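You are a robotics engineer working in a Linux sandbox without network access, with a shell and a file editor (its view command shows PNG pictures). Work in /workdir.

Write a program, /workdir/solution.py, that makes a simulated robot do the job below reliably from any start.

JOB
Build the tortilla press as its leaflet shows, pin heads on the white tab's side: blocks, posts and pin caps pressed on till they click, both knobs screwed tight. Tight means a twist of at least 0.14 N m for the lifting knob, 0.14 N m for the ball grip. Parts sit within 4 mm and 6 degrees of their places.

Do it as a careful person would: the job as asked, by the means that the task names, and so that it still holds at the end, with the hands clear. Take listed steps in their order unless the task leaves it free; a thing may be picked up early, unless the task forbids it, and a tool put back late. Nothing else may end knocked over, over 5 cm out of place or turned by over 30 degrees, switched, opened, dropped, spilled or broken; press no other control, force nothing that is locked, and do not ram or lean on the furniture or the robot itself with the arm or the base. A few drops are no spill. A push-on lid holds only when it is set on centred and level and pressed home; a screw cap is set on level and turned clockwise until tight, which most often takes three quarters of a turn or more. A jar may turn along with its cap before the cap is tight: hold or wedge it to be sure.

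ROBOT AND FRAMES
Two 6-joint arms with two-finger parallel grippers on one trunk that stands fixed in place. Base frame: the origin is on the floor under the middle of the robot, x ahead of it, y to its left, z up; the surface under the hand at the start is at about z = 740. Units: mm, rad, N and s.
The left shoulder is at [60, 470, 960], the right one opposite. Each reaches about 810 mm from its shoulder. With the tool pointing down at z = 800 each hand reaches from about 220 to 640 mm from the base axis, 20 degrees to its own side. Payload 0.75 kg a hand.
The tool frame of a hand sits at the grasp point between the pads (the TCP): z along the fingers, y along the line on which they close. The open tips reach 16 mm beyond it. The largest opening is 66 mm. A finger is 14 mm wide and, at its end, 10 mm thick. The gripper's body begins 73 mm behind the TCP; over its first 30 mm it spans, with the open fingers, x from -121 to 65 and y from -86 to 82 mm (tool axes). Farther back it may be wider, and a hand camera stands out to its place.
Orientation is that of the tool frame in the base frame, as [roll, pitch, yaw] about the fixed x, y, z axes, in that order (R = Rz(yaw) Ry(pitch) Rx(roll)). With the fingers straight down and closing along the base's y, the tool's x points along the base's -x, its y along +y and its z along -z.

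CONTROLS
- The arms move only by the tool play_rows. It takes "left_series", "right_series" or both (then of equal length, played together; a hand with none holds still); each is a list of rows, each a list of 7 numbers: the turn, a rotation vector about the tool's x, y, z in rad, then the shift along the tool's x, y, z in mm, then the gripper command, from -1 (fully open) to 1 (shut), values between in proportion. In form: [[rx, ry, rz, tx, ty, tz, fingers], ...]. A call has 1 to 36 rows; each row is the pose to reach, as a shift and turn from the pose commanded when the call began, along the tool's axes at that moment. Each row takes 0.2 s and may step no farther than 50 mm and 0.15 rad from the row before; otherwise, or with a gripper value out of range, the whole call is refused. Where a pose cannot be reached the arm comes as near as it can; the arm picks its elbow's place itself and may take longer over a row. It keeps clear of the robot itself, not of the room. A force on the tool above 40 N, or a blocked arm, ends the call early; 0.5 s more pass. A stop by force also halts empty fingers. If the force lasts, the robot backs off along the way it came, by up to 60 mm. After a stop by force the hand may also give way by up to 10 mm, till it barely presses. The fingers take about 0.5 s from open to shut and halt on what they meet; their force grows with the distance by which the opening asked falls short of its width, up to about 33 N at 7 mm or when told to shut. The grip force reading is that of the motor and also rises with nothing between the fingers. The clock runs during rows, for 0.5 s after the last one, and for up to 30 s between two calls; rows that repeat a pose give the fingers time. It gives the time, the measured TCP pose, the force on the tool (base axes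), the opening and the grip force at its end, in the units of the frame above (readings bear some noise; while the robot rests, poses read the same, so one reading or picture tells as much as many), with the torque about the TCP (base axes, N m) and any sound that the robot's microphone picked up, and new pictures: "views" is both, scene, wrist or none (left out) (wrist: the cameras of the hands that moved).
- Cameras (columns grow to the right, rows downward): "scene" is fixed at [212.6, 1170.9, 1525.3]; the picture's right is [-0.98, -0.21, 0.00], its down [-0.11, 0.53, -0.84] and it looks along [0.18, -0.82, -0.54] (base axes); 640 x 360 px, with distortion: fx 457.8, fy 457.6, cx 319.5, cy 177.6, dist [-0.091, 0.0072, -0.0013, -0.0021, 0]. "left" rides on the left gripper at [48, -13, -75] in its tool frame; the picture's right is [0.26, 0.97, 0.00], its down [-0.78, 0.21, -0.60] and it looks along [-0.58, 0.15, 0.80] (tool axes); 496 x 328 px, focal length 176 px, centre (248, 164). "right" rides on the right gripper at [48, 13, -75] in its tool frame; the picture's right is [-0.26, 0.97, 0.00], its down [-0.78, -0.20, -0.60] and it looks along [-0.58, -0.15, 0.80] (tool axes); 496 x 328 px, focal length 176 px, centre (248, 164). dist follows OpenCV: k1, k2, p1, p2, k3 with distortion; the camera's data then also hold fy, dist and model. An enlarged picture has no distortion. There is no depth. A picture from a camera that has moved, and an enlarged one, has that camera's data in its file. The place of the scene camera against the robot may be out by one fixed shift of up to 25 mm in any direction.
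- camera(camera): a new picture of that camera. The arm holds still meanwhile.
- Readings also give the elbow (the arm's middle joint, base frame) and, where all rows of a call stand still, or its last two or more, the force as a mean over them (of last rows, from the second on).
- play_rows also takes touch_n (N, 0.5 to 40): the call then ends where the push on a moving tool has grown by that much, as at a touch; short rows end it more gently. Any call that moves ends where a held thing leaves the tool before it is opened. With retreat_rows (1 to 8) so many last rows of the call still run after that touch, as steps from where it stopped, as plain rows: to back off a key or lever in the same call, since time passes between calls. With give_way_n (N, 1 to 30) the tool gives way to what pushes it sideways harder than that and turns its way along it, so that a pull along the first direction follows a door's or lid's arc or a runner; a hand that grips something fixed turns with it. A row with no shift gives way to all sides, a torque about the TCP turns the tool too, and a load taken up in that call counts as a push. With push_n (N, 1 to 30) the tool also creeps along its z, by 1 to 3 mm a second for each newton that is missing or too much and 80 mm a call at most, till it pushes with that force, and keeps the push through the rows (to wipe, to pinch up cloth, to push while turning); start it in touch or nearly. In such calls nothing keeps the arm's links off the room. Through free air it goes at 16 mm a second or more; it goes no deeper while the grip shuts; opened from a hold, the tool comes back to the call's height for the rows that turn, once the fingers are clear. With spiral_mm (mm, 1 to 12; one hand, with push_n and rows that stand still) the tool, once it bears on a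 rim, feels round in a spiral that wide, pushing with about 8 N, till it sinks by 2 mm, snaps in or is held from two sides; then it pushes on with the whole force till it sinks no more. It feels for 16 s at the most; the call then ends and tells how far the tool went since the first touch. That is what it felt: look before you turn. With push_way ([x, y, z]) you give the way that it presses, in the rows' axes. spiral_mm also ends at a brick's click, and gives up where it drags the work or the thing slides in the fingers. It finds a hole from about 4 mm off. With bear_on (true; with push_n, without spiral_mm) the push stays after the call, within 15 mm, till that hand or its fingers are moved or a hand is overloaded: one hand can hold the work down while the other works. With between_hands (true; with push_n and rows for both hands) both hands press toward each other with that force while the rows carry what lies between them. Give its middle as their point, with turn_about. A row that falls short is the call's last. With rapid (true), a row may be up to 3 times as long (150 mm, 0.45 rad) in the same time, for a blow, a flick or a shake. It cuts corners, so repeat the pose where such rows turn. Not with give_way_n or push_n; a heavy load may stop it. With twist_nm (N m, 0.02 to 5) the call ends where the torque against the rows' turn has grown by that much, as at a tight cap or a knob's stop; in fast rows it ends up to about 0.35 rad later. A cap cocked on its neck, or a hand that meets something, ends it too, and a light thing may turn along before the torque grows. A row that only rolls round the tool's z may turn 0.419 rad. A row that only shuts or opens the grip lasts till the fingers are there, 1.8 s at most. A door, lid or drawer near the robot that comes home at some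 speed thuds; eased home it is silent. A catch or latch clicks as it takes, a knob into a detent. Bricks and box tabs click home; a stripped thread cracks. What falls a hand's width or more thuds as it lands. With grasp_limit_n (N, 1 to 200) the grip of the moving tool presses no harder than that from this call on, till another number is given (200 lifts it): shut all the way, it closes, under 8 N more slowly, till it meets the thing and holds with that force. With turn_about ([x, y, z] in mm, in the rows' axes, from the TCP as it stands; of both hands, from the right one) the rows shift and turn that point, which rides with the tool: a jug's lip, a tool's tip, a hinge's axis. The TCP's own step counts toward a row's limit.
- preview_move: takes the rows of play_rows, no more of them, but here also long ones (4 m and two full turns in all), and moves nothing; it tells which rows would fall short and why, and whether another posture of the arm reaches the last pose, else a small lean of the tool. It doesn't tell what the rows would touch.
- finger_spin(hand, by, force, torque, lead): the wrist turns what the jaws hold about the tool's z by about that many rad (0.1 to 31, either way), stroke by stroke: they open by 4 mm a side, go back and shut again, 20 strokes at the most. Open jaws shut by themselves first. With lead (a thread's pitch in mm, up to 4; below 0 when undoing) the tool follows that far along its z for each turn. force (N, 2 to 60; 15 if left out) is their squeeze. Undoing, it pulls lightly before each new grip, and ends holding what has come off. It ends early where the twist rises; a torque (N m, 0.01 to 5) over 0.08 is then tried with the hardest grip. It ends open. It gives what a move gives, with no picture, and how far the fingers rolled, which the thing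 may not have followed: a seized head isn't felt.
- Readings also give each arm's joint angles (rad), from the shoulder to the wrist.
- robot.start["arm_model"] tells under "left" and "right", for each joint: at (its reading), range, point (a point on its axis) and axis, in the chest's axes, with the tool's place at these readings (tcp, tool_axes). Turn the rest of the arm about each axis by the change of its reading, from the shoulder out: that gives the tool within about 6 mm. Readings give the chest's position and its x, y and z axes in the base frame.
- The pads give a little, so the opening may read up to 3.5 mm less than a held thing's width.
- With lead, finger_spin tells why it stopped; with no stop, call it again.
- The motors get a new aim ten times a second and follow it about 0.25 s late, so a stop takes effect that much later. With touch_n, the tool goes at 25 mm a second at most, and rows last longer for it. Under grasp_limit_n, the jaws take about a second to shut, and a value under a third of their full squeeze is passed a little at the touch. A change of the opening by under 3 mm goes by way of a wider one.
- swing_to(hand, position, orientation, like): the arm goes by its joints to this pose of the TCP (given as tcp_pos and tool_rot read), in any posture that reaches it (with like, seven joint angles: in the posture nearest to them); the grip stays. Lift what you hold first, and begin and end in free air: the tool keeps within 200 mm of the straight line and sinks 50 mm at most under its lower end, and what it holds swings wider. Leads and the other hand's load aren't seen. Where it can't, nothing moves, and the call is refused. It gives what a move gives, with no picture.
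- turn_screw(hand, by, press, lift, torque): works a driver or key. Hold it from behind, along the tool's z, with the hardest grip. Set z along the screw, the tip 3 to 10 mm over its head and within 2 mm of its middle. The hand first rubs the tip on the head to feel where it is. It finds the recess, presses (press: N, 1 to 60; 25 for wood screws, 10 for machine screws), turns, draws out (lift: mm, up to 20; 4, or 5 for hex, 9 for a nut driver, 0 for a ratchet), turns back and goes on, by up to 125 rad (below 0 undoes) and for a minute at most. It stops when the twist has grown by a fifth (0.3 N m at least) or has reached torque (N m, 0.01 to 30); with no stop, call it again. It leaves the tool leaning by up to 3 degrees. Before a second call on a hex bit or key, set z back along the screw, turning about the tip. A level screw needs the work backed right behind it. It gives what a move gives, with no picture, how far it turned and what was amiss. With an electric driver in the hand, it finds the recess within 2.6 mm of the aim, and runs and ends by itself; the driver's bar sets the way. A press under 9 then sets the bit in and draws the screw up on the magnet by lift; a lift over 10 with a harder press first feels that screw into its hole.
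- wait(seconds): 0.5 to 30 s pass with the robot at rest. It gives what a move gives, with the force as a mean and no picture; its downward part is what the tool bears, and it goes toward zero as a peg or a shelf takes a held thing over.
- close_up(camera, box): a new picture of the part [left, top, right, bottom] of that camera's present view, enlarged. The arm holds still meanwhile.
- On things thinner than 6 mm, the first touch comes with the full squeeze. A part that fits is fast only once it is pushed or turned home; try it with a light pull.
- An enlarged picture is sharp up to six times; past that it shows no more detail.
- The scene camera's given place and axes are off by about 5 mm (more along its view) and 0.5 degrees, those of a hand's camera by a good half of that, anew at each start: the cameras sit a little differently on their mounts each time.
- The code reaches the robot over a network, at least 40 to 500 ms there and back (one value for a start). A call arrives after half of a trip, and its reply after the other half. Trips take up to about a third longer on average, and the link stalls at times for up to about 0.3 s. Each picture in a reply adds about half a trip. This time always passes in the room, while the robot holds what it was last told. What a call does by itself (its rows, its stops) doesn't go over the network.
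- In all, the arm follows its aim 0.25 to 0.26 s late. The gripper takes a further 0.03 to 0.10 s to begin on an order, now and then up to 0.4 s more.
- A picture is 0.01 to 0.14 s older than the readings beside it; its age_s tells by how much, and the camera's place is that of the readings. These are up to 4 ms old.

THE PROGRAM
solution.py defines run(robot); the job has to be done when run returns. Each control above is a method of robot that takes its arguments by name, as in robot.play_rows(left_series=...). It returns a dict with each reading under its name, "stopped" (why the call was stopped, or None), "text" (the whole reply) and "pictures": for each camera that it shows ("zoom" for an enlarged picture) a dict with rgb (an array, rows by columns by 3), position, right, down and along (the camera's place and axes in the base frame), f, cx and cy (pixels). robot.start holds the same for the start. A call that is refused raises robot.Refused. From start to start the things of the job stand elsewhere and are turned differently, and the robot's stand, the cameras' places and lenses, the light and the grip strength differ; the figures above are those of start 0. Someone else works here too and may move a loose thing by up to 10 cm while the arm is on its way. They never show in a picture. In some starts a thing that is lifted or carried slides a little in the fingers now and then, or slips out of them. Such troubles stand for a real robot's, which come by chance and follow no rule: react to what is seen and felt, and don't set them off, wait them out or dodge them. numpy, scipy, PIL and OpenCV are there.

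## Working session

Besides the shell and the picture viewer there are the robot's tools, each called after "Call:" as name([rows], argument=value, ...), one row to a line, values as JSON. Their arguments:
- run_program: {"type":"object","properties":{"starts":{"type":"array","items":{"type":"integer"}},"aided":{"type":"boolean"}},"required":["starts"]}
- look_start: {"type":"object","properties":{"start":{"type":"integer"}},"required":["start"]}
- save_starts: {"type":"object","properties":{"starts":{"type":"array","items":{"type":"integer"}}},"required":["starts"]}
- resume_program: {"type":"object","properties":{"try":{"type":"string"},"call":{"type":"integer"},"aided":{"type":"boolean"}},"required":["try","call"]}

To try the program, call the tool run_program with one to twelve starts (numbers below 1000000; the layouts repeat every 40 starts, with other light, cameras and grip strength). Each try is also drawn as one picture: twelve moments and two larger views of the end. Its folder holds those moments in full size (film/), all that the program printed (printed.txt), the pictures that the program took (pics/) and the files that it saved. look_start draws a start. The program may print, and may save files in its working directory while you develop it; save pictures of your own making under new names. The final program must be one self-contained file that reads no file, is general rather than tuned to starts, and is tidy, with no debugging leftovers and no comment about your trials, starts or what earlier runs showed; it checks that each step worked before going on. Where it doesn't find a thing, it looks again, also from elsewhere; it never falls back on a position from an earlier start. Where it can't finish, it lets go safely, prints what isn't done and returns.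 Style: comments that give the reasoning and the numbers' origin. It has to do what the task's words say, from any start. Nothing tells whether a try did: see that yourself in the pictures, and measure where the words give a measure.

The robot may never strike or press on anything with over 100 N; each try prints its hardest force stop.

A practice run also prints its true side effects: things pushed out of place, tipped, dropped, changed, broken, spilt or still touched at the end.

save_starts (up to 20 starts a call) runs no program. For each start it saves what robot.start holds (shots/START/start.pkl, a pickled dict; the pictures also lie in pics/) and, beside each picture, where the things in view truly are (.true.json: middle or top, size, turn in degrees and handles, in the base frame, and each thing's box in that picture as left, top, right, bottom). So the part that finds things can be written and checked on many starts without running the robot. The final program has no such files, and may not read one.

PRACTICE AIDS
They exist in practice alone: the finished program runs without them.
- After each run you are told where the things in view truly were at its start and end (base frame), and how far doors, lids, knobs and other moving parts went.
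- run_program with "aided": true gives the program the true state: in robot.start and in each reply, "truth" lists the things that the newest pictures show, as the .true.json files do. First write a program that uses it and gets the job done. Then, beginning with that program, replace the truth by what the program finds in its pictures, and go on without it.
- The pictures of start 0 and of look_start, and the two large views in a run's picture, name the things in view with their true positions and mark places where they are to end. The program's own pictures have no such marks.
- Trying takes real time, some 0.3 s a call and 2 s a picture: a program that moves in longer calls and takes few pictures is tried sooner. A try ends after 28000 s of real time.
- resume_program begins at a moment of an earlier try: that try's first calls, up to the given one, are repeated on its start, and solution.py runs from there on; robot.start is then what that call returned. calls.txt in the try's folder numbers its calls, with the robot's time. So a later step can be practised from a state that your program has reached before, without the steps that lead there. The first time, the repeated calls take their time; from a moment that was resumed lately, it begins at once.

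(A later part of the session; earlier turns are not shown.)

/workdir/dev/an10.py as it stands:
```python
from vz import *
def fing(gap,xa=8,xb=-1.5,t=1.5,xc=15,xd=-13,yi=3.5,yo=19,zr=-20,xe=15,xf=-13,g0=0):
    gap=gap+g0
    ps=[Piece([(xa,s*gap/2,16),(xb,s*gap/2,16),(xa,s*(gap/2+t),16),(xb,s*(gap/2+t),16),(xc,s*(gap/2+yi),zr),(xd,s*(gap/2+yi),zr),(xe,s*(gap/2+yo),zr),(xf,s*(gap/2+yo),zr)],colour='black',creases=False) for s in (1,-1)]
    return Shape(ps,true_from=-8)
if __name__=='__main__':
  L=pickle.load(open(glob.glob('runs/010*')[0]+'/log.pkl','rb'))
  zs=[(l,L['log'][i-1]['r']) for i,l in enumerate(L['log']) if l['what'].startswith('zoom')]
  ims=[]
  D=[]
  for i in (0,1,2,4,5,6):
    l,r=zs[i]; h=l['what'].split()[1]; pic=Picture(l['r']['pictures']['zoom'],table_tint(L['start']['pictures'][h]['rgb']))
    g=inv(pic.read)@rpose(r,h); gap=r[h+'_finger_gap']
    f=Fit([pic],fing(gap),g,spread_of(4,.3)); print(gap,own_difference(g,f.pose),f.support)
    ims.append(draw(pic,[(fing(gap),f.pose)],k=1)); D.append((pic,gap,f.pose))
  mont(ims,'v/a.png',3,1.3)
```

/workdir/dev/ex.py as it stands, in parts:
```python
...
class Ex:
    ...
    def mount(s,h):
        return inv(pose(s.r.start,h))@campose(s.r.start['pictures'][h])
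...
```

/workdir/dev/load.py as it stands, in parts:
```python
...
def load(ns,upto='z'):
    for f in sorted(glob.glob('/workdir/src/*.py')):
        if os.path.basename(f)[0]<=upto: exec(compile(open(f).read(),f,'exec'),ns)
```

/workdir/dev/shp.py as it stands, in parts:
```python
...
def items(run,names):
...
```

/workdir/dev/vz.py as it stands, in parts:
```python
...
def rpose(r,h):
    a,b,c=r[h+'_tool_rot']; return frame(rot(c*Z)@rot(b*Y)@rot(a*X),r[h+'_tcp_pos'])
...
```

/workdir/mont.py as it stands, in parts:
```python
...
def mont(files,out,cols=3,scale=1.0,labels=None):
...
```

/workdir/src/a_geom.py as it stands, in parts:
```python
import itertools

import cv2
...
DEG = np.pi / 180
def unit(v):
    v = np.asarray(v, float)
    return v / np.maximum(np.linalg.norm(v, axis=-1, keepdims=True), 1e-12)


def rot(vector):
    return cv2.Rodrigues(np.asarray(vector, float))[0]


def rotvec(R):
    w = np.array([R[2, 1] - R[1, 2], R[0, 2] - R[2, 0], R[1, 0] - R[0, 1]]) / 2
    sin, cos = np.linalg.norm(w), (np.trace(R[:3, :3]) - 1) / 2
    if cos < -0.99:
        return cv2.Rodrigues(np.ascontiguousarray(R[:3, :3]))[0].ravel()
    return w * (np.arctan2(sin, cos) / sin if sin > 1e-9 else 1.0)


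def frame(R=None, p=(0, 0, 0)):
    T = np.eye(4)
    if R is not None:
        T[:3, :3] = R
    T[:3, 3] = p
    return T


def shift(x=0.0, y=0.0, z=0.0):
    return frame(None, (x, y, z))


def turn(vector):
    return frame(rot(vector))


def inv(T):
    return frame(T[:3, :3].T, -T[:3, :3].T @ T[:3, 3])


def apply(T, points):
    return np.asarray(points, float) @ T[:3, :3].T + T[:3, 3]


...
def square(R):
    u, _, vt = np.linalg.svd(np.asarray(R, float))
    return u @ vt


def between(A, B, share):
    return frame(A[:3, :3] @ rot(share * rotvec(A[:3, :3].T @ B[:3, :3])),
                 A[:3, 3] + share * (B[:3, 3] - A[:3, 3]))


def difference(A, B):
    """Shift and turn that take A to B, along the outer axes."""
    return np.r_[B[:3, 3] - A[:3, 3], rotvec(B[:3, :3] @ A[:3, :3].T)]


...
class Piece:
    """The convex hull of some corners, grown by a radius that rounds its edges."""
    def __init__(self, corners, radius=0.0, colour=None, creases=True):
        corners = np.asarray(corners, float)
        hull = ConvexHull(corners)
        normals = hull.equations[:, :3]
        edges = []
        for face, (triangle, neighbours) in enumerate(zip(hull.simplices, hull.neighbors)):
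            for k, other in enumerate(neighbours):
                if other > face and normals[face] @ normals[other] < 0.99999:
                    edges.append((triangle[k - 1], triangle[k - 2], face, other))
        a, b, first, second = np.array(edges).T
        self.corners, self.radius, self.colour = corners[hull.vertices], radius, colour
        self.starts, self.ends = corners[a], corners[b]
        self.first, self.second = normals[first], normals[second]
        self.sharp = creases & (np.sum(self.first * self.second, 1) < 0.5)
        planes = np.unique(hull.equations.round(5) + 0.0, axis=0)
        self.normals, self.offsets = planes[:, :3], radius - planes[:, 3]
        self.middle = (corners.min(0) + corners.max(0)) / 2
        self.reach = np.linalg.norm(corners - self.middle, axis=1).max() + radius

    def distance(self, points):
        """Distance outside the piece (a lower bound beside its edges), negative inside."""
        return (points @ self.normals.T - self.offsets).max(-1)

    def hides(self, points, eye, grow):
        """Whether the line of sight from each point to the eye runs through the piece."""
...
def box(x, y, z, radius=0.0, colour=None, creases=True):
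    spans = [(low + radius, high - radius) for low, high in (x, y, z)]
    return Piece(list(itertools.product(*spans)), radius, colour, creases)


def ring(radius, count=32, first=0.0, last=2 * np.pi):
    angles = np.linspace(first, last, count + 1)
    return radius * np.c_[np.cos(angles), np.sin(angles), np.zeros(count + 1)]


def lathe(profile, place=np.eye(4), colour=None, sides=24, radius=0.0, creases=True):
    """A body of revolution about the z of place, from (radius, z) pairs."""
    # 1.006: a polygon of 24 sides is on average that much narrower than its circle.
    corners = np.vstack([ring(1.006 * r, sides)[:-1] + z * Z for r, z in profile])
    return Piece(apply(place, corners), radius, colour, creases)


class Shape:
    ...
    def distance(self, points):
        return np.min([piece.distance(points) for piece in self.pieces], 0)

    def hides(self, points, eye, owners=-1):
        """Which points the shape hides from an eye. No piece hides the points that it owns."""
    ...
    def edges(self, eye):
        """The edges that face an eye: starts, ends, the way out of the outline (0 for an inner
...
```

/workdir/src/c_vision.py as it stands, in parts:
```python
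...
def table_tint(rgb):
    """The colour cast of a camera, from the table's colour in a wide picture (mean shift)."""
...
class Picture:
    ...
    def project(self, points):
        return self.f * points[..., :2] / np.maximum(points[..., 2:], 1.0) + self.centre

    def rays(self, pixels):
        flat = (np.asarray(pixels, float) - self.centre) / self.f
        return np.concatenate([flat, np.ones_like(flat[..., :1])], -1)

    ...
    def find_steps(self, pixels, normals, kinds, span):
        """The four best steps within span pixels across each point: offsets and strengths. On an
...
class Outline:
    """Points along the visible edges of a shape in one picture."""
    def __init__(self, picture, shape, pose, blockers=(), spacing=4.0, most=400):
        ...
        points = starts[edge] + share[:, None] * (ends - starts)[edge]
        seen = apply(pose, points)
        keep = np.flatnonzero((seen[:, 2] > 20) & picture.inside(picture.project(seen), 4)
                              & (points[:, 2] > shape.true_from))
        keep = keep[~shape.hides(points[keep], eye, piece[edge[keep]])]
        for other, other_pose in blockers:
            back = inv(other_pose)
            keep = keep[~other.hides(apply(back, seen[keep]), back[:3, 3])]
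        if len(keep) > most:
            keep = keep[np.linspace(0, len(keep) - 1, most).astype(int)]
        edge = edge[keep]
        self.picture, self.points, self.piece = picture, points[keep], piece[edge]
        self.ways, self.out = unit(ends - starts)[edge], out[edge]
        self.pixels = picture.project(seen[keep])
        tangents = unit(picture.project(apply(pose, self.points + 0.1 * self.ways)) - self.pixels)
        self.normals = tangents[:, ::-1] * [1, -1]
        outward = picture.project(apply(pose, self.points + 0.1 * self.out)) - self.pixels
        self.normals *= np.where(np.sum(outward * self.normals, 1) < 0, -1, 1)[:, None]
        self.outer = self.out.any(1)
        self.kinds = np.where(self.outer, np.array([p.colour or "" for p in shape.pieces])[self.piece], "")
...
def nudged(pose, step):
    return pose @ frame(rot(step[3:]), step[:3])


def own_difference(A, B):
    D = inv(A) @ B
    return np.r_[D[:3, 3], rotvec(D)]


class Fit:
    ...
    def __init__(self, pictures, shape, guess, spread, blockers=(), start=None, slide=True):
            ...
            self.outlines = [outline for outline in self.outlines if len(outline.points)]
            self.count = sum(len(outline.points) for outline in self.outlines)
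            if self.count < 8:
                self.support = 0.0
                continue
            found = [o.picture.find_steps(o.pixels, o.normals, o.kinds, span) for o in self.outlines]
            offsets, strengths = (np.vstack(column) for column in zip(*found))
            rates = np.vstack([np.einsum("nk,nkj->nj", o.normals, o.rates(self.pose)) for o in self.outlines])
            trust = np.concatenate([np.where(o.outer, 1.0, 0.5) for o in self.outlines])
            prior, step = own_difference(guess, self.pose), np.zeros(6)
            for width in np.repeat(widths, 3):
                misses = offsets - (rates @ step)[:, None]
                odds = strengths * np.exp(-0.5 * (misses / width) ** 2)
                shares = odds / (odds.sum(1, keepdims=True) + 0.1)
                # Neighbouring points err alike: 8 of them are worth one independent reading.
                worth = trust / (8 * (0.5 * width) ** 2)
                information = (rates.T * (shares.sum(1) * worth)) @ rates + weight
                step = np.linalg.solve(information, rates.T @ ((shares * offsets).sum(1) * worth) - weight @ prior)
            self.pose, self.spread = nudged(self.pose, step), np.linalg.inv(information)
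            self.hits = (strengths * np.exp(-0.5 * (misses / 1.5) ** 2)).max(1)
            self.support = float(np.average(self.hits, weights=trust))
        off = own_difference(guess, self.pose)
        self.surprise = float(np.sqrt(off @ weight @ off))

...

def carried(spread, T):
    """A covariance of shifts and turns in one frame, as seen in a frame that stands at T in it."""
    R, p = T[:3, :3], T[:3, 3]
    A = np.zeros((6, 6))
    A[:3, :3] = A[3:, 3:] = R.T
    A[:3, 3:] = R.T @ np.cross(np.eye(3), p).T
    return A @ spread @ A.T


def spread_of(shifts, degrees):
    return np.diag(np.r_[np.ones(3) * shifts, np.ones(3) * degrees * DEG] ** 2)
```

View /workdir/v/a.png

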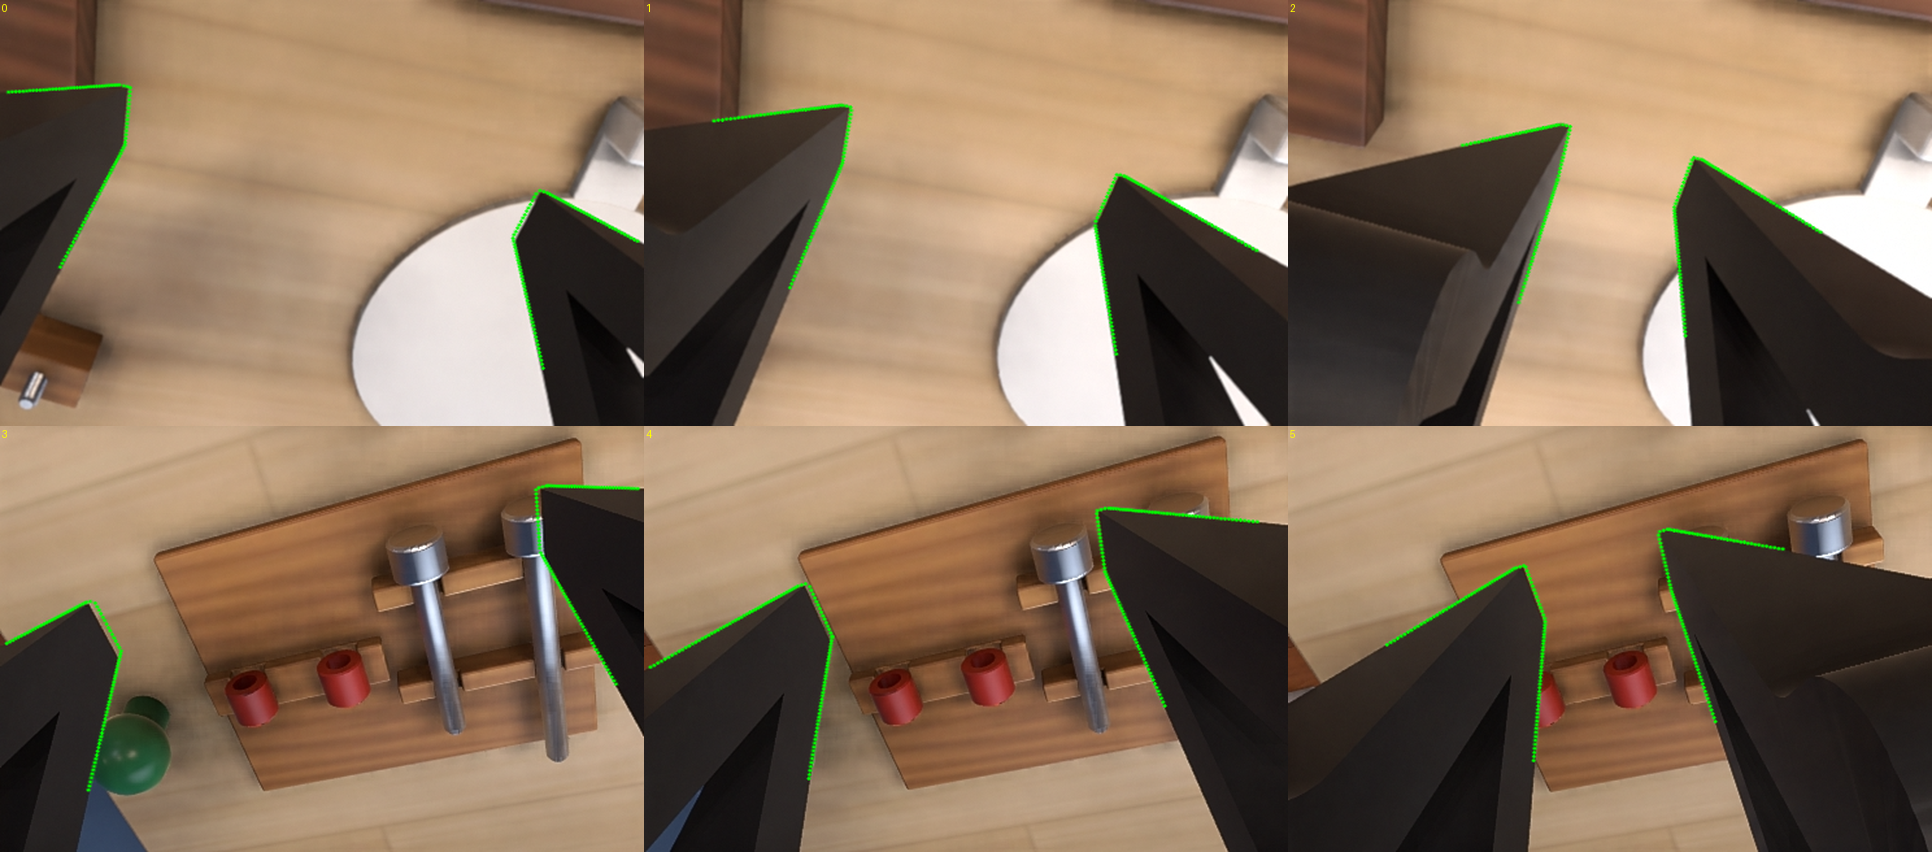

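```bash
cd /workdir; cat > dev/an11.py <<'E'
from an10 import *
L=pickle.load(open(glob.glob('runs/010*')[0]+'/log.pkl','rb'))
zs=[(l,L['log'][i-1]['r']) for i,l in enumerate(L['log']) if l['what'].startswith('zoom')]
from scipy.optimize import least_squares
D=[]
for i in (0,1,2,4,5,6):
    l,r=zs[i]; h=l['what'].split()[1]; pic=Picture(l['r']['pictures']['zoom'],table_tint(L['start']['pictures'][h]['rgb']))
    g=inv(pic.read)@rpose(r,h); gap=round(r[h+'_finger_gap'])
    f=Fit([pic],fing(gap),g,spread_of(4,.3)); o=Outline(pic,fing(gap),f.pose,spacing=3)
    off,st=pic.find_steps(o.pixels,o.normals,o.kinds,6); ok=st[:,0]>0.6
    D.append((pic,gap,g,(o.pixels+off[:,:1]*o.normals)[ok],i//4,own_difference(g,f.pose)))
names=['xb','t','xd','yi','yo','xe','g0']; p0=dict(xb=-1.5,t=1.5,xd=-13,yi=3.5,yo=19,xe=15,g0=0)
def res(x):
    p=dict(zip(names,x[12:])); out=[]
    for pic,gap,g,px,k,_ in D:
        P=nudged(g,x[6*k:6*k+6]); s,e,_,_=fing(gap,xc=p['xe'],xf=p['xd'],**p).edges(inv(P)[:3,3]); s=pic.project(apply(P,s)); e=pic.project(apply(P,e))
        dv=e-s; t=np.clip(((px[:,None]-s)*dv).sum(-1)/((dv*dv).sum(-1)+1e-9),0,1); c=s+t[...,None]*dv-px[:,None]
        d=np.linalg.norm(c,axis=-1); j=d.argmin(1); n=np.arange(len(j)); nn=unit(dv[j][:,::-1]*[1,-1]); nn*=np.sign(nn[:,:1]+.3*nn[:,1:])
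        out.append((c[n,j]*nn).sum(1)/3)
    return np.concatenate(out+[x[:12]/np.tile([4,4,4,.004,.004,.004],2),(x[12:]-[p0[n] for n in names])/[3,1,3,1.5,5,5,1]])
x=np.r_[D[0][5],D[3][5],[p0[n] for n in names]]
r=least_squares(res,x,loss='soft_l1',diff_step=None,x_scale=np.r_[np.tile([1,1,1,.01,.01,.01],2),np.ones(7)])
p=dict(zip(names,r.x[12:])); print(r.x[:12],{k:round(v,2) for k,v in p.items()},np.std(r.fun)*3)
S=fing(66,xc=p['xe'],xf=p['xd'],**p)
for h in ('left','right'):
    A=[];Ms=[]
    for i in range(20):
        st=pickle.load(open(f'shots/{i}/start.pkl','rb')); pic=Picture(st['pictures'][h],table_tint(st['pictures'][h]['rgb']))
        g=inv(pic.read)@rpose(st,h); f=Fit([pic],S,g,spread_of(4,.3)); A.append(np.r_[own_difference(g,f.pose)[:3],f.support]); Ms.append(np.r_[inv(g)[:3,3],rotvec(inv(g))/DEG,inv(f.pose)[:3,3]])
    A=np.array(A); print(h,A.mean(0),A.std(0),A[:,3].min()); print(np.mean(Ms,0),np.std(Ms,0))
E
python3 dev/an11.py
```

```text
[ 0.1   1.75  0.48  0.   -0.    0.    5.61  0.87 -5.52  0.    0.   -0.  ] {'xb': np.float64(-1.89), 't': np.float64(1.97), 'xd': np.float64(-14.64), 'yi': np.float64(3.55), 'yo': np.float64(19.04), 'xe': np.float64(14.9), 'g0': np.float64(-0.08)} 0.6748813862578718
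left [ 0.21 -0.25 -0.61  0.88] [2.67 1.7  2.46 0.11] 0.5017226386973156
[ 48.21 -12.7  -74.95 -31.14 -23.99  72.41  48.   -12.47 -74.33] [0.46 0.46 0.19 0.07 0.05 0.06 2.37 1.37 2.49]
right [ 0.14 -0.7  -0.08  0.63] [1.91 1.67 3.35 0.17] 0.2667406837700747
[ 48.23  12.75 -74.56 -25.67 -33.37 100.76  48.12  13.46 -74.47] [0.38 0.38 0.16 0.07 0.05 0.07 1.89 1.56 3.3 ]
```

```bash
cd /workdir; cat > dev/an12.py <<'E'
from an10 import *
def fing2(gap):
    ps=[]
    for s in (1,-1):
        def sec(z,x0,x1,y0,y1): return [(x,s*(gap/2+y),z) for x in (x0,x1) for y in (y0,y1)]
        ps.append(Piece(sec(16,-2,8,0,2)+sec(-20,-14.7,15,3.5,19)+sec(-60,-29,23,7.5,38)))
        ps.append(Piece(sec(-22,-15,17,5,18)+sec(-50,-30,30,9,32)+sec(-73,-32,32,9,45)))
    return Shape(ps)
L=pickle.load(open('runs/006_start1/log.pkl','rb')); ims=[]
todo=[(L['log'][i]['r']['pictures']['right'],L['log'][i-1]['r'],'right',[5.6,.87,-5.5]) for i in (47,49,51)]+[(L['log'][10-1]['r']['pictures']['zoom'],L['log'][8]['r'],'left',[.1,1.75,.5])]
for p,r,h,off in todo:
    pic=Picture(p); g=inv(pic.read)@rpose(r,h)@shift(*off); gap=r[h+'_finger_gap']
    S=fing2(gap); v,u=np.mgrid[:328,:496]; pts=apply(inv(g),pic.rays(np.c_[u.ravel(),v.ravel()])*300)
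    m=S.hides(pts,inv(g)[:3,3]).reshape(328,496); im=pic.rgb.copy(); im[m]=im[m]*0.6+np.array([0,0,100]); ims.append(im)
mont(ims,'v/a.png',2,1.5)
E
python3 dev/an12.py
```

```text
(no output)
```

View /workdir/v/a.png

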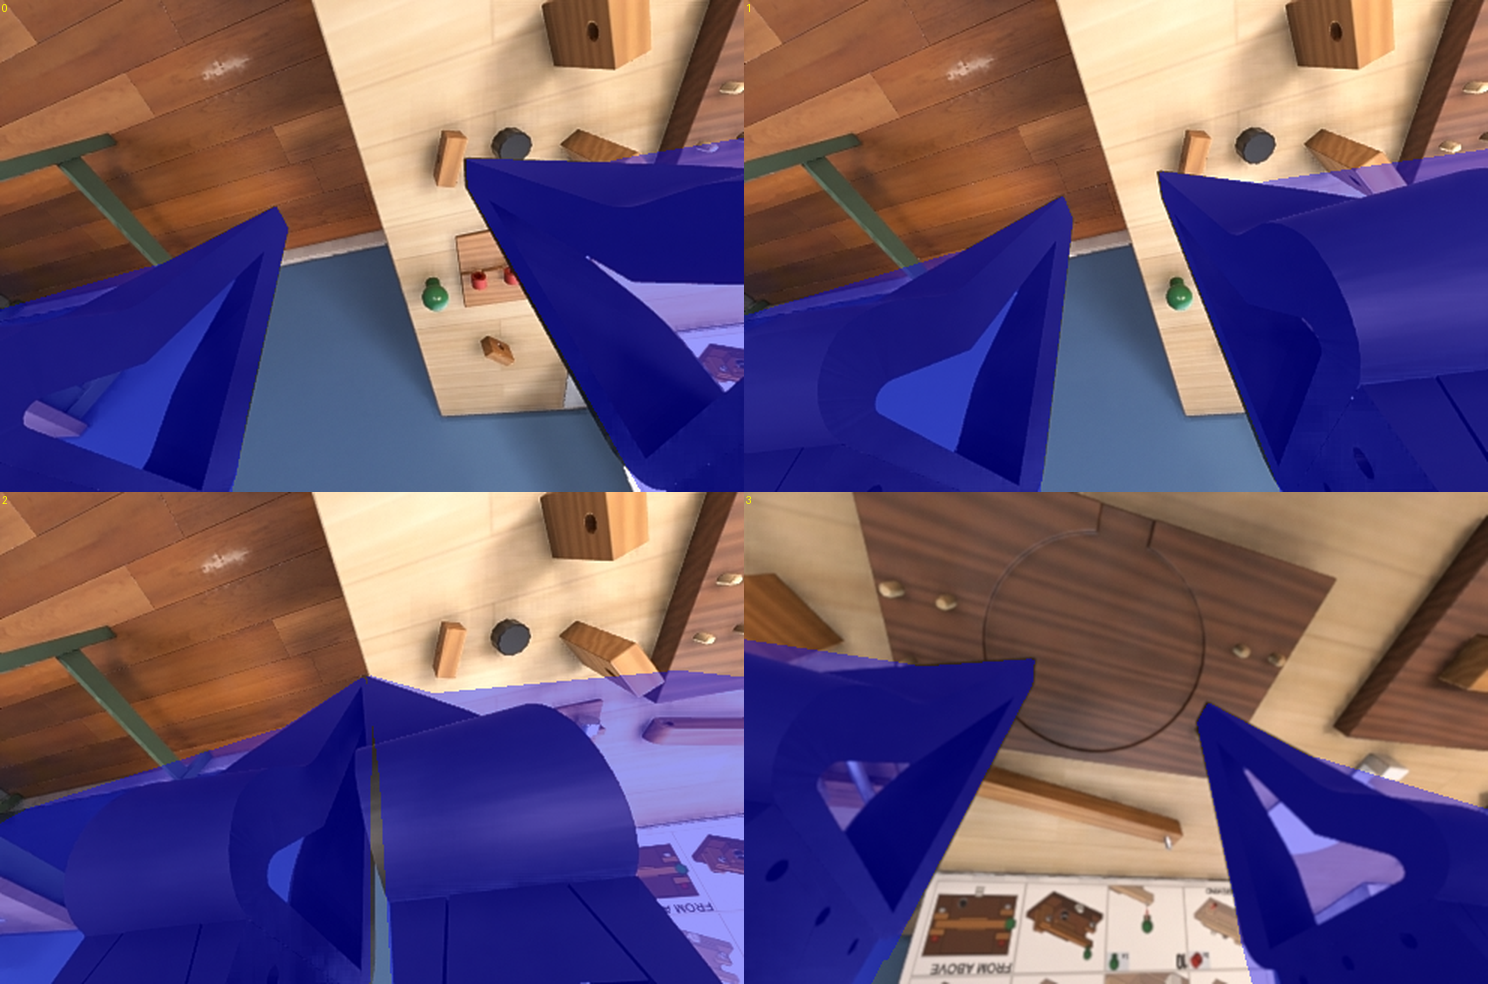

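```bash
cd /workdir; cat > src/b_parts.py <<'E'
# ----------------------------------------------------------------------------------------------
# The kit. Sizes are measured from close pictures of the parts. All parts that stand have their
# origin in the middle of their foot; on the press, x runs from the hinge to the posts and the
# white tab lies towards -y. Pins and caps have z along the way in which the pins go in.
# ----------------------------------------------------------------------------------------------
TABLE = 740.0
ACROSS = turn(-np.pi / 2 * X)        # lays z along +y
HALF_TURN = turn(np.pi * Z)
DECK = 20.0                          # the base's top
AXLE_X = 92.0                        # both pins lie this far from the middle
HINGE_ROW, POST_ROW = 30.0, 19.0     # the dowel rows' distances from the middle line
HINGE_HOLE, POST_HOLE = 12.0, 50.0   # the holes' heights in block and post
HEAD = 12.0                          # a pin head's length
PLATE_STUD, LEVER_STUD = np.array([45.0, -50.0, 20.0]), np.array([-102.5, 0.0, 20.0])


def cross_hole(x, z, half_width, radius=4.5):
    return [(apply(shift(x, side * half_width, z) @ ACROSS, ring(radius, 16)), side * Y) for side in (1, -1)]


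def slab(outline, half_width, radius, colour):
    """An outline of (x, z) pairs, drawn out along y."""
    return Piece([(x, side * (half_width - radius), z) for x, z in outline for side in (1, -1)], radius, colour)


def arc(x, z, radius, first, last):
    return [(x + a, z + b) for a, b, _ in ring(radius, 8, first * DEG, last * DEG)]


def stud(foot, height):
    return lathe([(3, -1), (3, height)], shift(*foot), "steel", 12, creases=False)


def base_shape():
    dowels = [lathe([(2.9, DECK - 1), (2.9, 28), (1.8, 31)], shift(end * AXLE_X + along, side * row), "dowel", 12,
                    creases=False)
              for end, row in ((-1, HINGE_ROW), (1, POST_ROW)) for side in (1, -1) for along in (12, -12)]
    return Shape([box((-115, 115), (-75, 75), (0, DECK), 1, "dark")] + dowels)


def upright_shape(height, hole):
    return Shape([box((-20, 20), (-8, 8), (0, height), 1, "oak")], cross_hole(0, hole, 8))


def disc_shape():
    return Shape([lathe([(64, 0), (64, 3)], colour="white", sides=48), box((-11, 11), (-95, -62), (0, 2.6), 0, "white"),
                  box((-11, 11), (-96, -80), (0, 22), 1.5, "white")])


def plate_shape():
    tongue = slab(arc(-AXLE_X, 10, 8, 90, 270) + [(-69, 2), (-69, 18)], 21, 0, "dark")
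    return Shape([box((-70, 70), (-70, 70), (0, 20), 1, "dark"), box((-40, 40), (-14, 14), (19.5, 38), 1, "oak"),
                  tongue, stud(PLATE_STUD, 10)], cross_hole(-AXLE_X, 10, 21))


def lever_shape():
    bar = slab(arc(102.5, 10, 9, -90, 90) + [(-111.5, 1), (-111.5, 19)], 10, 1, "oak")
    return Shape([bar, stud(LEVER_STUD, 12)], cross_hole(102.5, 10, 10))


def pin_shape(length):
    return Shape([lathe([(8, -HEAD), (8.5, 0.5 - HEAD), (8.5, -0.5), (8, 0)], colour="steel", creases=False),
                  lathe([(4, -1), (4, length - 3), (2.8, length)], colour="steel", sides=16, creases=False)])


def ball_shape():
    ball = [(15 * np.sin(a), 24 - 15 * np.cos(a)) for a in np.linspace(0.4, np.pi - 0.01, 12)]
    return Shape([lathe(ball, colour="green", creases=False), lathe([(8, 0), (8, 14)], colour="green")])


def rest_shape():
    return Shape([box((-68, 68), (-55, 55), (0, 6), 1, "oak")])


def finger_pieces(gap):
    """The fingers' outline, fitted to pictures from the hands' own cameras. Each row is a cross
    section: z, x from and to, inner and outer face beyond the opening."""
    blade = [(16, -2, 8, 0, 2), (-20, -14.7, 15, 3.5, 19), (-60, -29, 23, 7.5, 38)]
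    root = [(-22, -15, 17, 5, 18), (-50, -30, 30, 9, 32), (-73, -32, 32, 9, 45)]
    return [Piece([(x, side * (gap / 2 + y), z) for z, *spans in sections for x in spans[:2] for y in spans[2:]],
                  colour="black", creases=False) for sections in (blade, root) for side in (1, -1)]


@functools.lru_cache(None)
def fingers(gap):
    return Shape(finger_pieces(gap), margin=0.8, true_from=-8)


# Behind the fingers: the rail, the hand's camera, the box on the hand's back, and the wrist.
HAND_BODY = [box((-35, 35), (-86, 86), (-108, -73)), box((35, 68), (-28, 28), (-105, -68)),
             box((-121, -35), (-26, 26), (-152, -92)), box((-38, 38), (-38, 38), (-235, -108))]


@functools.lru_cache(None)
def hand(gap):
    return Shape(finger_pieces(gap) + HAND_BODY, margin=3)


SHAPES = {"base": base_shape(), "block": upright_shape(26, HINGE_HOLE), "post": upright_shape(65, POST_HOLE),
          "disc": disc_shape(), "plate": plate_shape(), "lever": lever_shape(),
          "long pin": pin_shape(86), "short pin": pin_shape(64),
          "cap": Shape([lathe([(8, 0), (8, 15)], colour="red")], [(ring(4.2, 16), -Z)]),
          "knob": Shape([lathe([(12.2, 0), (12.2, 20)], colour="black")]), "ball": ball_shape(),
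          "rest": rest_shape()}
E
python3 - <<'E'
s=open('/workdir/src/a_geom.py').read()
s=s.replace("import itertools\n","import functools\nimport itertools\n")
s=s.replace('''    def distance(self, points):
        return np.min([piece.distance(points) for piece in self.pieces], 0)
''','''    def distance(self, points, enough=40.0):
        """The least distance of some points from the shape, or enough."""
        for piece in self.pieces:
            near = ((points > piece.low - enough) & (points < piece.high + enough)).all(1)
            if near.any():
                enough = min(enough, piece.distance(points[near]).min())
        return enough

    @functools.cached_property
    def skin(self):
        """Points along all edges, for checks of clearance; closer together on small pieces."""
        points = []
        for piece in self.pieces:
            for start, end in zip(piece.starts, piece.ends):
                count = int(np.linalg.norm(end - start) / np.clip(piece.reach / 8, 5, 12)) + 2
                points.append(np.linspace(start, end, count))
        points = np.vstack(points)
        return points[np.unique(np.round(points / 2.5), axis=0, return_index=True)[1]]
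''')
s=s.replace('''        self.middle = (corners.min(0) + corners.max(0)) / 2
        self.reach = np.linalg.norm(corners - self.middle, axis=1).max() + radius
''','''        self.low, self.high = corners.min(0) - radius, corners.max(0) + radius
        self.middle = (self.low + self.high) / 2
        self.reach = np.linalg.norm(corners - self.middle, axis=1).max() + radius
''')
open('/workdir/src/a_geom.py','w').write(s)
s=open('/workdir/src/c_vision.py').read()
s=s.replace('''        if len(keep) > most:
            keep = keep[np.linspace(0, len(keep) - 1, most).astype(int)]
        edge = edge[keep]
''','''        self.in_view = len(keep) / max(len(along), 1)
        if len(keep) > most:
            spacing *= len(keep) / most
            keep = keep[np.linspace(0, len(keep) - 1, most).astype(int)]
        edge = edge[keep]
        self.scale = picture.f / seen[keep, 2]
        # Neighbouring points err alike: 32 pixels or 12 mm of an edge are worth one reading.
        self.worth = spacing / np.maximum(32, 12 * self.scale)
''')
s=s.replace('''            trust = np.concatenate([np.where(o.outer, 1.0, 0.5) for o in self.outlines])
''','''            trust = np.concatenate([np.where(o.outer, 1.0, 0.5) * o.worth for o in self.outlines])
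            scale = np.concatenate([o.scale for o in self.outlines])
''')
s=s.replace('''                misses = offsets - (rates @ step)[:, None]
                odds = strengths * np.exp(-0.5 * (misses / width) ** 2)
                shares = odds / (odds.sum(1, keepdims=True) + 0.1)
                # Neighbouring points err alike: 8 of them are worth one independent reading.
                worth = trust / (8 * (0.5 * width) ** 2)
''','''                # The shapes themselves are good to about 0.1 mm.
                error = np.hypot(0.5 * width, 0.1 * scale)
                misses = (offsets - (rates @ step)[:, None]) / error[:, None]
                odds = strengths * np.exp(-0.5 * (misses / 2) ** 2)
                shares = odds / (odds.sum(1, keepdims=True) + 0.1)
                worth = trust / error ** 2
''')
s=s.replace("np.exp(-0.5 * (misses / 1.5) ** 2)).max(1)","np.exp(-0.5 * (misses / 3) ** 2)).max(1)")
s=s.replace('''def carried(spread, T):
    """A covariance of shifts and turns in one frame, as seen in a frame that stands at T in it."""
    R, p = T[:3, :3], T[:3, 3]
    A = np.zeros((6, 6))
    A[:3, :3] = A[3:, 3:] = R.T
    A[:3, 3:] = R.T @ np.cross(np.eye(3), p).T
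    return A @ spread @ A.T
''','''def carry(T):
    """Takes a small shift and turn of one frame to that of a frame which stands at T in it."""
    R, p = T[:3, :3], T[:3, 3]
    A = np.zeros((6, 6))
    A[:3, :3] = A[3:, 3:] = R.T
    A[:3, 3:] = R.T @ np.cross(np.eye(3), p).T
    return A


def carried(spread, T):
    return carry(T) @ spread @ carry(T).T
''')
open('/workdir/src/c_vision.py','w').write(s)
E
cat > src/d_belief.py <<'E'
# ----------------------------------------------------------------------------------------------
# What is known: a Kalman filter over the arms' errors and the poses of all things
# ----------------------------------------------------------------------------------------------
class Belief:
    """The unknowns come in sixes. Each six belongs to an Offset, which holds its best value."""
    SIZE = 6 * 32

    def __init__(self):
        self.cover, self.offsets = np.zeros((self.SIZE, self.SIZE)), []

    def spread(self, rates):
        return rates @ self.cover @ rates.T

    def settle(self, rates, before, change, after):
        """Something that depends on the unknowns by these rates was known with the covariance
        before. A measurement changed it, and left the covariance after."""
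        gain = self.cover @ rates.T @ np.linalg.inv(before)
        for offset, step in zip(self.offsets, (gain @ change).reshape(-1, 6)):
            offset.nudge(step)
        cover = self.cover - gain @ (before - after) @ gain.T
        self.cover = (cover + cover.T) / 2

    def observe(self, rates, miss, errors):
        before = self.spread(rates) + np.diag(np.square(errors))
        self.settle(rates, before, np.asarray(miss, float), 0 * before)


class Offset:
    """Six unknowns: a pose, or a value for each joint."""

    def __init__(self, belief, value, spread):
        self.belief, self.slot = belief, slice(6 * len(belief.offsets), 6 * len(belief.offsets) + 6)
        belief.offsets.append(self)
        self.rates = np.eye(belief.SIZE)[self.slot]
        self.reset(value, spread)

    def nudge(self, step):
        self.value = nudged(self.value, step) if self.value.ndim == 2 else self.value + step

    def loosen(self, spread, keep=1.0):
        self.belief.cover[self.slot] *= keep
        self.belief.cover[:, self.slot] *= keep
        self.belief.cover[self.slot, self.slot] += spread

    def reset(self, value, spread):
        self.value = np.array(value, float)
        self.loosen(spread, keep=0.0)

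    def follow(self, value, rates):
        """From now on it stands for something that depends on the unknowns by these rates."""
        change = np.eye(self.belief.SIZE)
        change[self.slot] = rates
        self.value, self.belief.cover = value, change @ self.belief.cover @ change.T

    def upon(self, pose, rates):
        return pose @ self.value, carry(self.value) @ rates + self.rates


def relative(outer, inner):
    """One (pose, rates) pair as seen from another."""
    pose = inv(outer[0]) @ inner[0]
    return pose, inner[1] - carry(pose) @ outer[1]


ROOM = (np.eye(4), np.zeros((6, Belief.SIZE)))


class Thing:
    """A part. It rides on its holder: an arm, another part, or nothing."""

    def __init__(self, belief, kind, pose, spread):
        self.kind, self.shape, self.belief = kind, SHAPES[kind], belief
        self.holder, self.place = None, Offset(belief, pose, spread)

    @property
    def pose(self):
        return self.place.value if self.holder is None else self.holder.pose @ self.place.value

    @property
    def middle(self):
        return apply(self.pose, self.shape.middle)

    def known(self):
        return self.place.upon(*(ROOM if self.holder is None else self.holder.known()))

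    def ride_on(self, holder):
        self.place.follow(*relative(ROOM if holder is None else holder.known(), self.known()))
        self.holder = holder

    def loosen(self, shifts, degrees):
        """It may have moved by so much, about its middle and along the room's axes."""
        self.place.loosen(carried(spread_of(shifts, degrees), inv(shift(*self.middle)) @ self.pose))
E
cat > src/e_arm.py <<'E'
# ----------------------------------------------------------------------------------------------
# The arms
# ----------------------------------------------------------------------------------------------
# Lengths from the robot's arm model: shoulder to elbow, elbow to wrist, wrist to TCP.
UPPER_ARM, FOREARM, WRIST = np.array([59.55, 0.0, 300.0]), 300.0, 199.8
JOINTS = [0, 1, 3, 4, 5, 6]          # the readings' third angle is always 0
# Measured in free motion: how far each joint gives way (rad for each N m), and how far it trails
# its command for friction (rad).
GIVE = np.array([14, 8, 7, 17, 17, 65]) / 1000
FRICTION = np.array([4.0, 11.0, 8.5, 4.0, 4.0, 4.0]) / 1000
OPEN = 66.0


def about_y(angle):
    c, s = np.cos(angle), np.sin(angle)
    return np.array([[c, 0, s], [0, 1, 0], [-s, 0, c]])


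def about_z(angle):
    c, s = np.cos(angle), np.sin(angle)
    return np.array([[c, -s, 0], [s, c, 0], [0, 0, 1]])


class Posture:
    def __init__(self, arm, q):
        waist = about_z(-arm.sign * q[0])
        self.upper = waist @ about_y(q[1])
        self.fore = waist @ about_y(q[1] + q[2])
        rolled = self.fore @ about_z(-arm.sign * q[3])
        R = rolled @ about_y(q[4]) @ about_z(-arm.sign * q[5])
        self.elbow = arm.shoulder + self.upper @ UPPER_ARM
        self.wrist = self.elbow + FOREARM * self.fore[:, 2]
        self.tool = frame(R, self.wrist + WRIST * R[:, 2])
        self.axes = np.array([-arm.sign * Z, waist[:, 1], waist[:, 1], -arm.sign * self.fore[:, 2],
                              rolled[:, 1], -arm.sign * R[:, 2]])
        self.pivots = np.array([arm.shoulder] * 2 + [self.elbow] + [self.wrist] * 3)

    def rates(self, point):
        """The shift of a point on the hand, and the hand's turn, for a turn of each joint."""
        return np.vstack([np.cross(self.axes, point - self.pivots).T, self.axes.T])

    def torques(self, point, force, torque=(0, 0, 0)):
        return self.rates(point).T @ np.r_[np.asarray(force) / 1000, torque]

    def sag(self):
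        """How far each command must lie from its joint to bear the arm's weight (fitted to the
        readings in many postures)."""
        links = np.array([self.upper[:, 2], self.fore[:, 2], self.tool[:3, 2]])
        weights = [[0, 0, 0], [12.85, 10, 3.2], [0, 8.3, 2.4], [0, 0, 10], [0, 0, 6], [0, 0, 0]]
        return np.sum(self.axes @ np.cross(links, Z).T * weights, 1) / 1000


class Arm:
    """Joint angles here are always those that the motors read; poses are the true ones, as far
    as the pictures have told the difference."""

    def __init__(self, link, belief, side, start):
        self.link, self.side, self.sign = link, side, 1 if side == "left" else -1
        self.shoulder = np.add(start["chest position"], (60, 470 * self.sign, 0))
        self.q, self.load, self.opening = None, None, OPEN
        self.zero = Offset(belief, np.zeros(6), np.diag(np.array([1, 1, 1, 2.5, 2.5, 2.5]) * DEG) ** 2)
        self.flex = Offset(belief, [0, -0.5, -0.5, 0, 0, 0], np.diag([0, 0.3, 0.3, 0.5, 0.5, 0]) ** 2)
        self.drift = Offset(belief, np.zeros(6), spread_of(0.8, 0.25))
        self.read(start)
        self.lens = Picture(start["pictures"][side])
        self.tint = table_tint(self.lens.rgb)
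        self.read_mount = inv(Posture(self, self.q).tool) @ self.lens.read
        self.mount = Offset(belief, self.read_mount, spread_of(2.5, 0.3))
        self.command, self.ways, self.trim = self.felt_command, np.zeros(6), np.zeros(6)

    # Where the arm is
    def angles(self, tool):
        """The joint angles that give a pose, with the elbow up and the wrist bent down. Out of
        reach, the elbow's angle says so by being straight."""
        x, y, z = tool[:3, 3] - WRIST * tool[:3, 2] - self.shoulder
        upper, out = np.linalg.norm(UPPER_ARM), np.hypot(x, y)
        bend = np.arccos(np.clip((out ** 2 + z ** 2 - upper ** 2 - FOREARM ** 2) / (2 * upper * FOREARM), -1, 1))
        lean = np.arctan2(out, z) - np.arctan2(FOREARM * np.sin(bend), upper + FOREARM * np.cos(bend))
        crank, heading = np.arctan2(UPPER_ARM[0], UPPER_ARM[2]), np.arctan2(y, x)
        R = (about_z(heading) @ about_y(lean + bend)).T @ tool[:3, :3]
        return np.array([-self.sign * heading, lean - crank, bend + crank, -self.sign * np.arctan2(R[1, 2], R[0, 2]),
                         np.arccos(np.clip(R[2, 2], -1, 1)), -self.sign * np.arctan2(R[2, 1], -R[2, 0])])

    def true_posture(self, q):
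        return Posture(self, q + self.zero.value + self.flex.value * Posture(self, q).sag())

    def pose_at(self, q):
        return nudged(self.true_posture(q).tool, self.drift.value)

    def solve(self, tool):
        q = self.angles(tool @ inv(nudged(np.eye(4), self.drift.value))) - self.zero.value
        return q - self.flex.value * Posture(self, q).sag()

    @property
    def pose(self):
        return self.pose_at(self.q)

    @property
    def eye(self):
        return self.pose @ self.mount.value

    def known(self):
        posture = self.true_posture(self.q)
        rates = np.kron(np.eye(2), posture.tool[:3, :3].T) @ posture.rates(posture.tool[:3, 3])
        return self.pose, rates @ self.zero.rates + rates * posture.sag() @ self.flex.rates + self.drift.rates

    def known_eye(self):
        return self.mount.upon(*self.known())

    def read(self, reply):
        def value(name):
            return reply[f"{self.side}_{name}"]

        roll, pitch, yaw = value("tool_rot")
        tool = frame(rot(yaw * Z) @ rot(pitch * Y) @ rot(roll * X), value("tcp_pos"))
        self.arrive(self.angles(tool))
        self.gap = value("finger_gap")
        self.force = np.array(reply.get(f"{self.side}_mean force", value("wrist_force")), float)
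        # The forces are reckoned from the motors, so they tell how far off the command lies.
        posture = Posture(self, self.q)
        self.strain = GIVE * posture.torques(posture.wrist, self.force, value("torque"))
        self.felt_command = Posture(self, self.q + posture.sag() - self.strain).tool

    def arrive(self, q):
        """The error that the joints' zeros and flex don't explain changes over about 150 mm."""
        if self.q is not None:
            way = difference(Posture(self, self.q).tool, Posture(self, q).tool)
            keep = np.exp(-(np.linalg.norm(way[:3]) + 150 * np.linalg.norm(way[3:])) / 150)
            self.drift.value *= keep
            self.drift.loosen((1 - keep ** 2) * spread_of(0.8, 0.25), keep)
        self.q = q

    # Moving
    def commands(self, path, force=None):
        """The poses to command so that the joints come to these angles, with a force at the TCP.
        Each joint is led by its friction in the way that it has to go."""
        poses, before = [], self.q
        for q in path:
            self.ways = np.where(np.abs(q - before) > 0.0004, np.sign(q - before), self.ways)
            posture, before = Posture(self, q), q
            lead = posture.sag() + self.ways * FRICTION + self.trim
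            if force is not None:
                lead = lead + GIVE * posture.torques(posture.tool[:3, 3], force)
            poses.append(Posture(self, q + lead).tool)
        return poses

    def rows(self, poses):
        """Rows for play_rows, with rows put in wherever a step is over 48 mm or 0.145 rad."""
        steps, before = [], self.command
        for pose in poses:
            way = difference(before, pose)
            count = int(max(np.linalg.norm(way[:3]) / 48, np.linalg.norm(way[3:]) / 0.145)) + 1
            steps += [between(before, pose, (k + 1) / count) for k in range(count)]
            before = pose
        return steps

    def play(self, poses, **options):
        """Goes through commanded poses; tells whether it came to the last."""
        steps = self.rows(poses)
        for first in range(0, len(steps), 36):
            ways = [own_difference(self.command, pose) for pose in steps[first:first + 36]]
            series = [[*map(float, way[3:]), *map(float, way[:3]), float(1 - 2 * self.opening / OPEN)] for way in ways]
            self.command = steps[first:first + 36][-1]
            reply = self.link.call("play_rows", **{f"{self.side}_series": series}, **options)
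            astray = np.linalg.norm(difference(self.command, self.felt_command)[:3]) > 6
            if reply["stopped"] or options or astray:
                self.command = self.felt_command
            if reply["stopped"]:
                return False
        return True

    def follow(self, path, **options):
        return self.play(self.commands(path), **options)

    def line(self, goal, speed=150.0, ease=True):
        """Joint angles for a straight way to a pose, slow at its end; speed in mm a second."""
        start = self.pose
        way = difference(start, goal)
        length = max(np.linalg.norm(way[:3]), 200 * np.linalg.norm(way[3:]), 1e-6)
        left, step = [0.0], 1.5 if ease else speed / 5
        while left[-1] + step < length:
            left.append(left[-1] + step)
            step = min(2 * step, speed / 5)
        return [self.solve(between(goal, start, rest / length)) for rest in left[::-1]]

    def miss(self, goal, point):
        """How far a point of the hand (in its own axes) is from where the goal has it, and the turn."""
        return difference(self.pose @ shift(*point), goal @ shift(*point))

    def close_in(self, goal, within=0.5, point=(0, 0, 0), tries=6):
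        """Goes to a pose and trims the commands till a point of the hand is within so many mm."""
        q = self.solve(goal)
        for _ in range(tries):
            if not self.follow(self.line(goal) + [q]):
                return False
            self.trim = np.clip(self.trim + q - self.q, -0.04, 0.04)
            miss = self.miss(goal, point)
            if max(np.linalg.norm(miss[:3]), 40 * np.linalg.norm(miss[3:])) < within:
                break
        return True

    def set_fingers(self, opening, rows=2, **options):
        self.opening = float(np.clip(opening, 0, OPEN))
        self.play([self.command] * rows, **options)

    # Looking
    def shoot(self, points=None, margin=0.0, finest=0.2):
        """A picture of these points of the room with a margin round them, or of the whole view.
        It is not enlarged beyond finest mm to a pixel."""
        size = np.array([self.lens.width, self.lens.height], float)
        middle, share = size / 2, 1.0
        if points is not None:
            seen = apply(inv(self.eye), points)
            pixels, depth = self.lens.project(seen), np.maximum(seen[:, 2:], 30)
            room = 1.2 * margin * self.lens.f / depth
            low, high = np.clip((pixels - room).min(0), 0, size), np.clip((pixels + room).max(0), 0, size)
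            share = np.clip(max(*(high - low) / size, finest * self.lens.f / np.median(depth)), 1 / 6, 1)
            middle = np.clip((low + high) / 2, share * size / 2, size - share * size / 2)
        corners = np.r_[middle - share * size / 2, middle + share * size / 2].clip(0, np.r_[size, size])
        reply = self.link.call("close_up", camera=self.side, box=[float(v) for v in corners])
        picture = Picture(reply["pictures"]["zoom"], self.tint)
        self.arrive(self.angles(picture.read @ inv(self.read_mount)))
        return picture


class Link:
    """Calls the robot and hands the readings to both arms."""

    def __init__(self, robot):
        self.robot, self.arms, self.reply, self.clicks = robot, [], robot.start, 0

    def call(self, control, **arguments):
        self.reply = getattr(self.robot, control)(**arguments)
        if "clock" in self.reply:
            for arm in self.arms:
                arm.read(self.reply)
        return self.reply
E
python3 - <<'E'
import pickle,numpy as np
for i in range(6):
    st=pickle.load(open(f'/workdir/shots/{i}/start.pkl','rb'))
    print({k:(v if k not in('pictures','arm_model','text') else '') for k,v in st.items() if 'chest' in k or 'tcp' in k}, [ (st['pictures'][h]['f'],st['pictures'][h]['cx'],st['pictures'][h]['cy'],st['pictures'][h].get('dist')) for h in ('left','right')])
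print(st['text'][:1500]); print(st['pictures']['left'].keys())
E
```

```text
{'left_tcp_pos': [261.9, 123.4, 1085.0], 'right_tcp_pos': [275.3, -86.5, 1076.6], 'chest position': [-0.1, 0.0, 960.0], 'chest axes': [[1.0, 0.0, 0.0], [0.0, 1.0, 0.0], [0.0, 0.0, 1.0]]} [(175.8, 248.0, 164.0, None), (175.8, 248.0, 164.0, None)]
{'left_tcp_pos': [378.4, 174.5, 1000.7], 'right_tcp_pos': [362.5, -205.8, 1007.8], 'chest position': [-0.0, -0.1, 959.9], 'chest axes': [[1.0, 0.0, 0.0], [0.0, 1.0, 0.0], [0.0, 0.0, 1.0]]} [(175.8, 248.0, 164.0, None), (175.8, 248.0, 164.0, None)]
{'left_tcp_pos': [320.4, 148.8, 1052.5], 'right_tcp_pos': [334.0, -113.0, 1028.3], 'chest position': [-0.1, 0.1, 959.9], 'chest axes': [[1.0, 0.0, 0.0], [0.0, 1.0, 0.0], [0.0, 0.0, 1.0]]} [(175.8, 248.0, 164.0, None), (175.8, 248.0, 164.0, None)]
{'left_tcp_pos': [322.3, 144.6, 1030.7], 'right_tcp_pos': [317.3, -155.2, 1025.0], 'chest position': [-0.0, 0.0, 960.0], 'chest axes': [[1.0, 0.0, 0.0], [0.0, 1.0, 0.0], [0.0, 0.0, 1.0]]} [(175.8, 248.0, 164.0, None), (175.8, 248.0, 164.0, None)]
{'left_tcp_pos': [324.4, 138.7, 1041.7], 'right_tcp_pos': [317.2, -153.7, 1068.8], 'chest position': [0.0, 0.0, 959.9], 'chest axes': [[1.0, 0.0, 0.0], [0.0, 1.0, 0.0], [0.0, 0.0, 1.0]]} [(175.8, 248.0, 164.0, None), (175.8, 248.0, 164.0, None)]
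{'left_tcp_pos': [367.1, 198.8, 1030.5], 'right_tcp_pos': [344.2, -77.1, 1025.5], 'chest position': [0.0, 0.1, 960.1], 'chest axes': [[1.0, 0.0004, 0.0], [-0.0004, 1.0, 0.0], [0.0, 0.0, 1.0]]} [(175.8, 248.0, 164.0, None), (175.8, 248.0, 164.0, None)]
clock: 0.0
left_tcp_pos: [367.1, 198.8, 1030.5]
left_tool_rot: [3.131, -0.012, 3.14]
left_wrist_force: [0.4, -0.5, 0.6]
left_torque: [0.0, 0.02, 0.01]
left_finger_gap: 65.9
left_gripper_force: 0.0
left_joint angles: [0.723, 0.183, 0.0, 1.433, 0.0, 1.541, 0.721]
left_elbow: [144.2, 395.0, 1245.3]
right_tcp_pos: [344.2, -77.1, 1025.5]
right_tool_rot: [-3.129, -0.01, -3.136]
right_wrist_force: [0.0, -0.2, 0.3]
right_torque: [0.02, -0.04, 0.0]
right_finger_gap: 66.0
right_gripper_force: 0.1
right_joint angles: [0.944, 0.471, 0.0, 1.018, 0.002, 1.67, 0.937]
right_elbow: [170.6, -319.3, 1200.3]
chest position: [0.0, 0.1, 960.1]
chest axes: [[1.0, 0.0004, 0.0], [-0.0004, 1.0, 0.0], [0.0, 0.0, 1.0]]
dict_keys(['position', 'right', 'down', 'along', 'f', 'cx', 'cy', 'age_s', 'rgb'])
```

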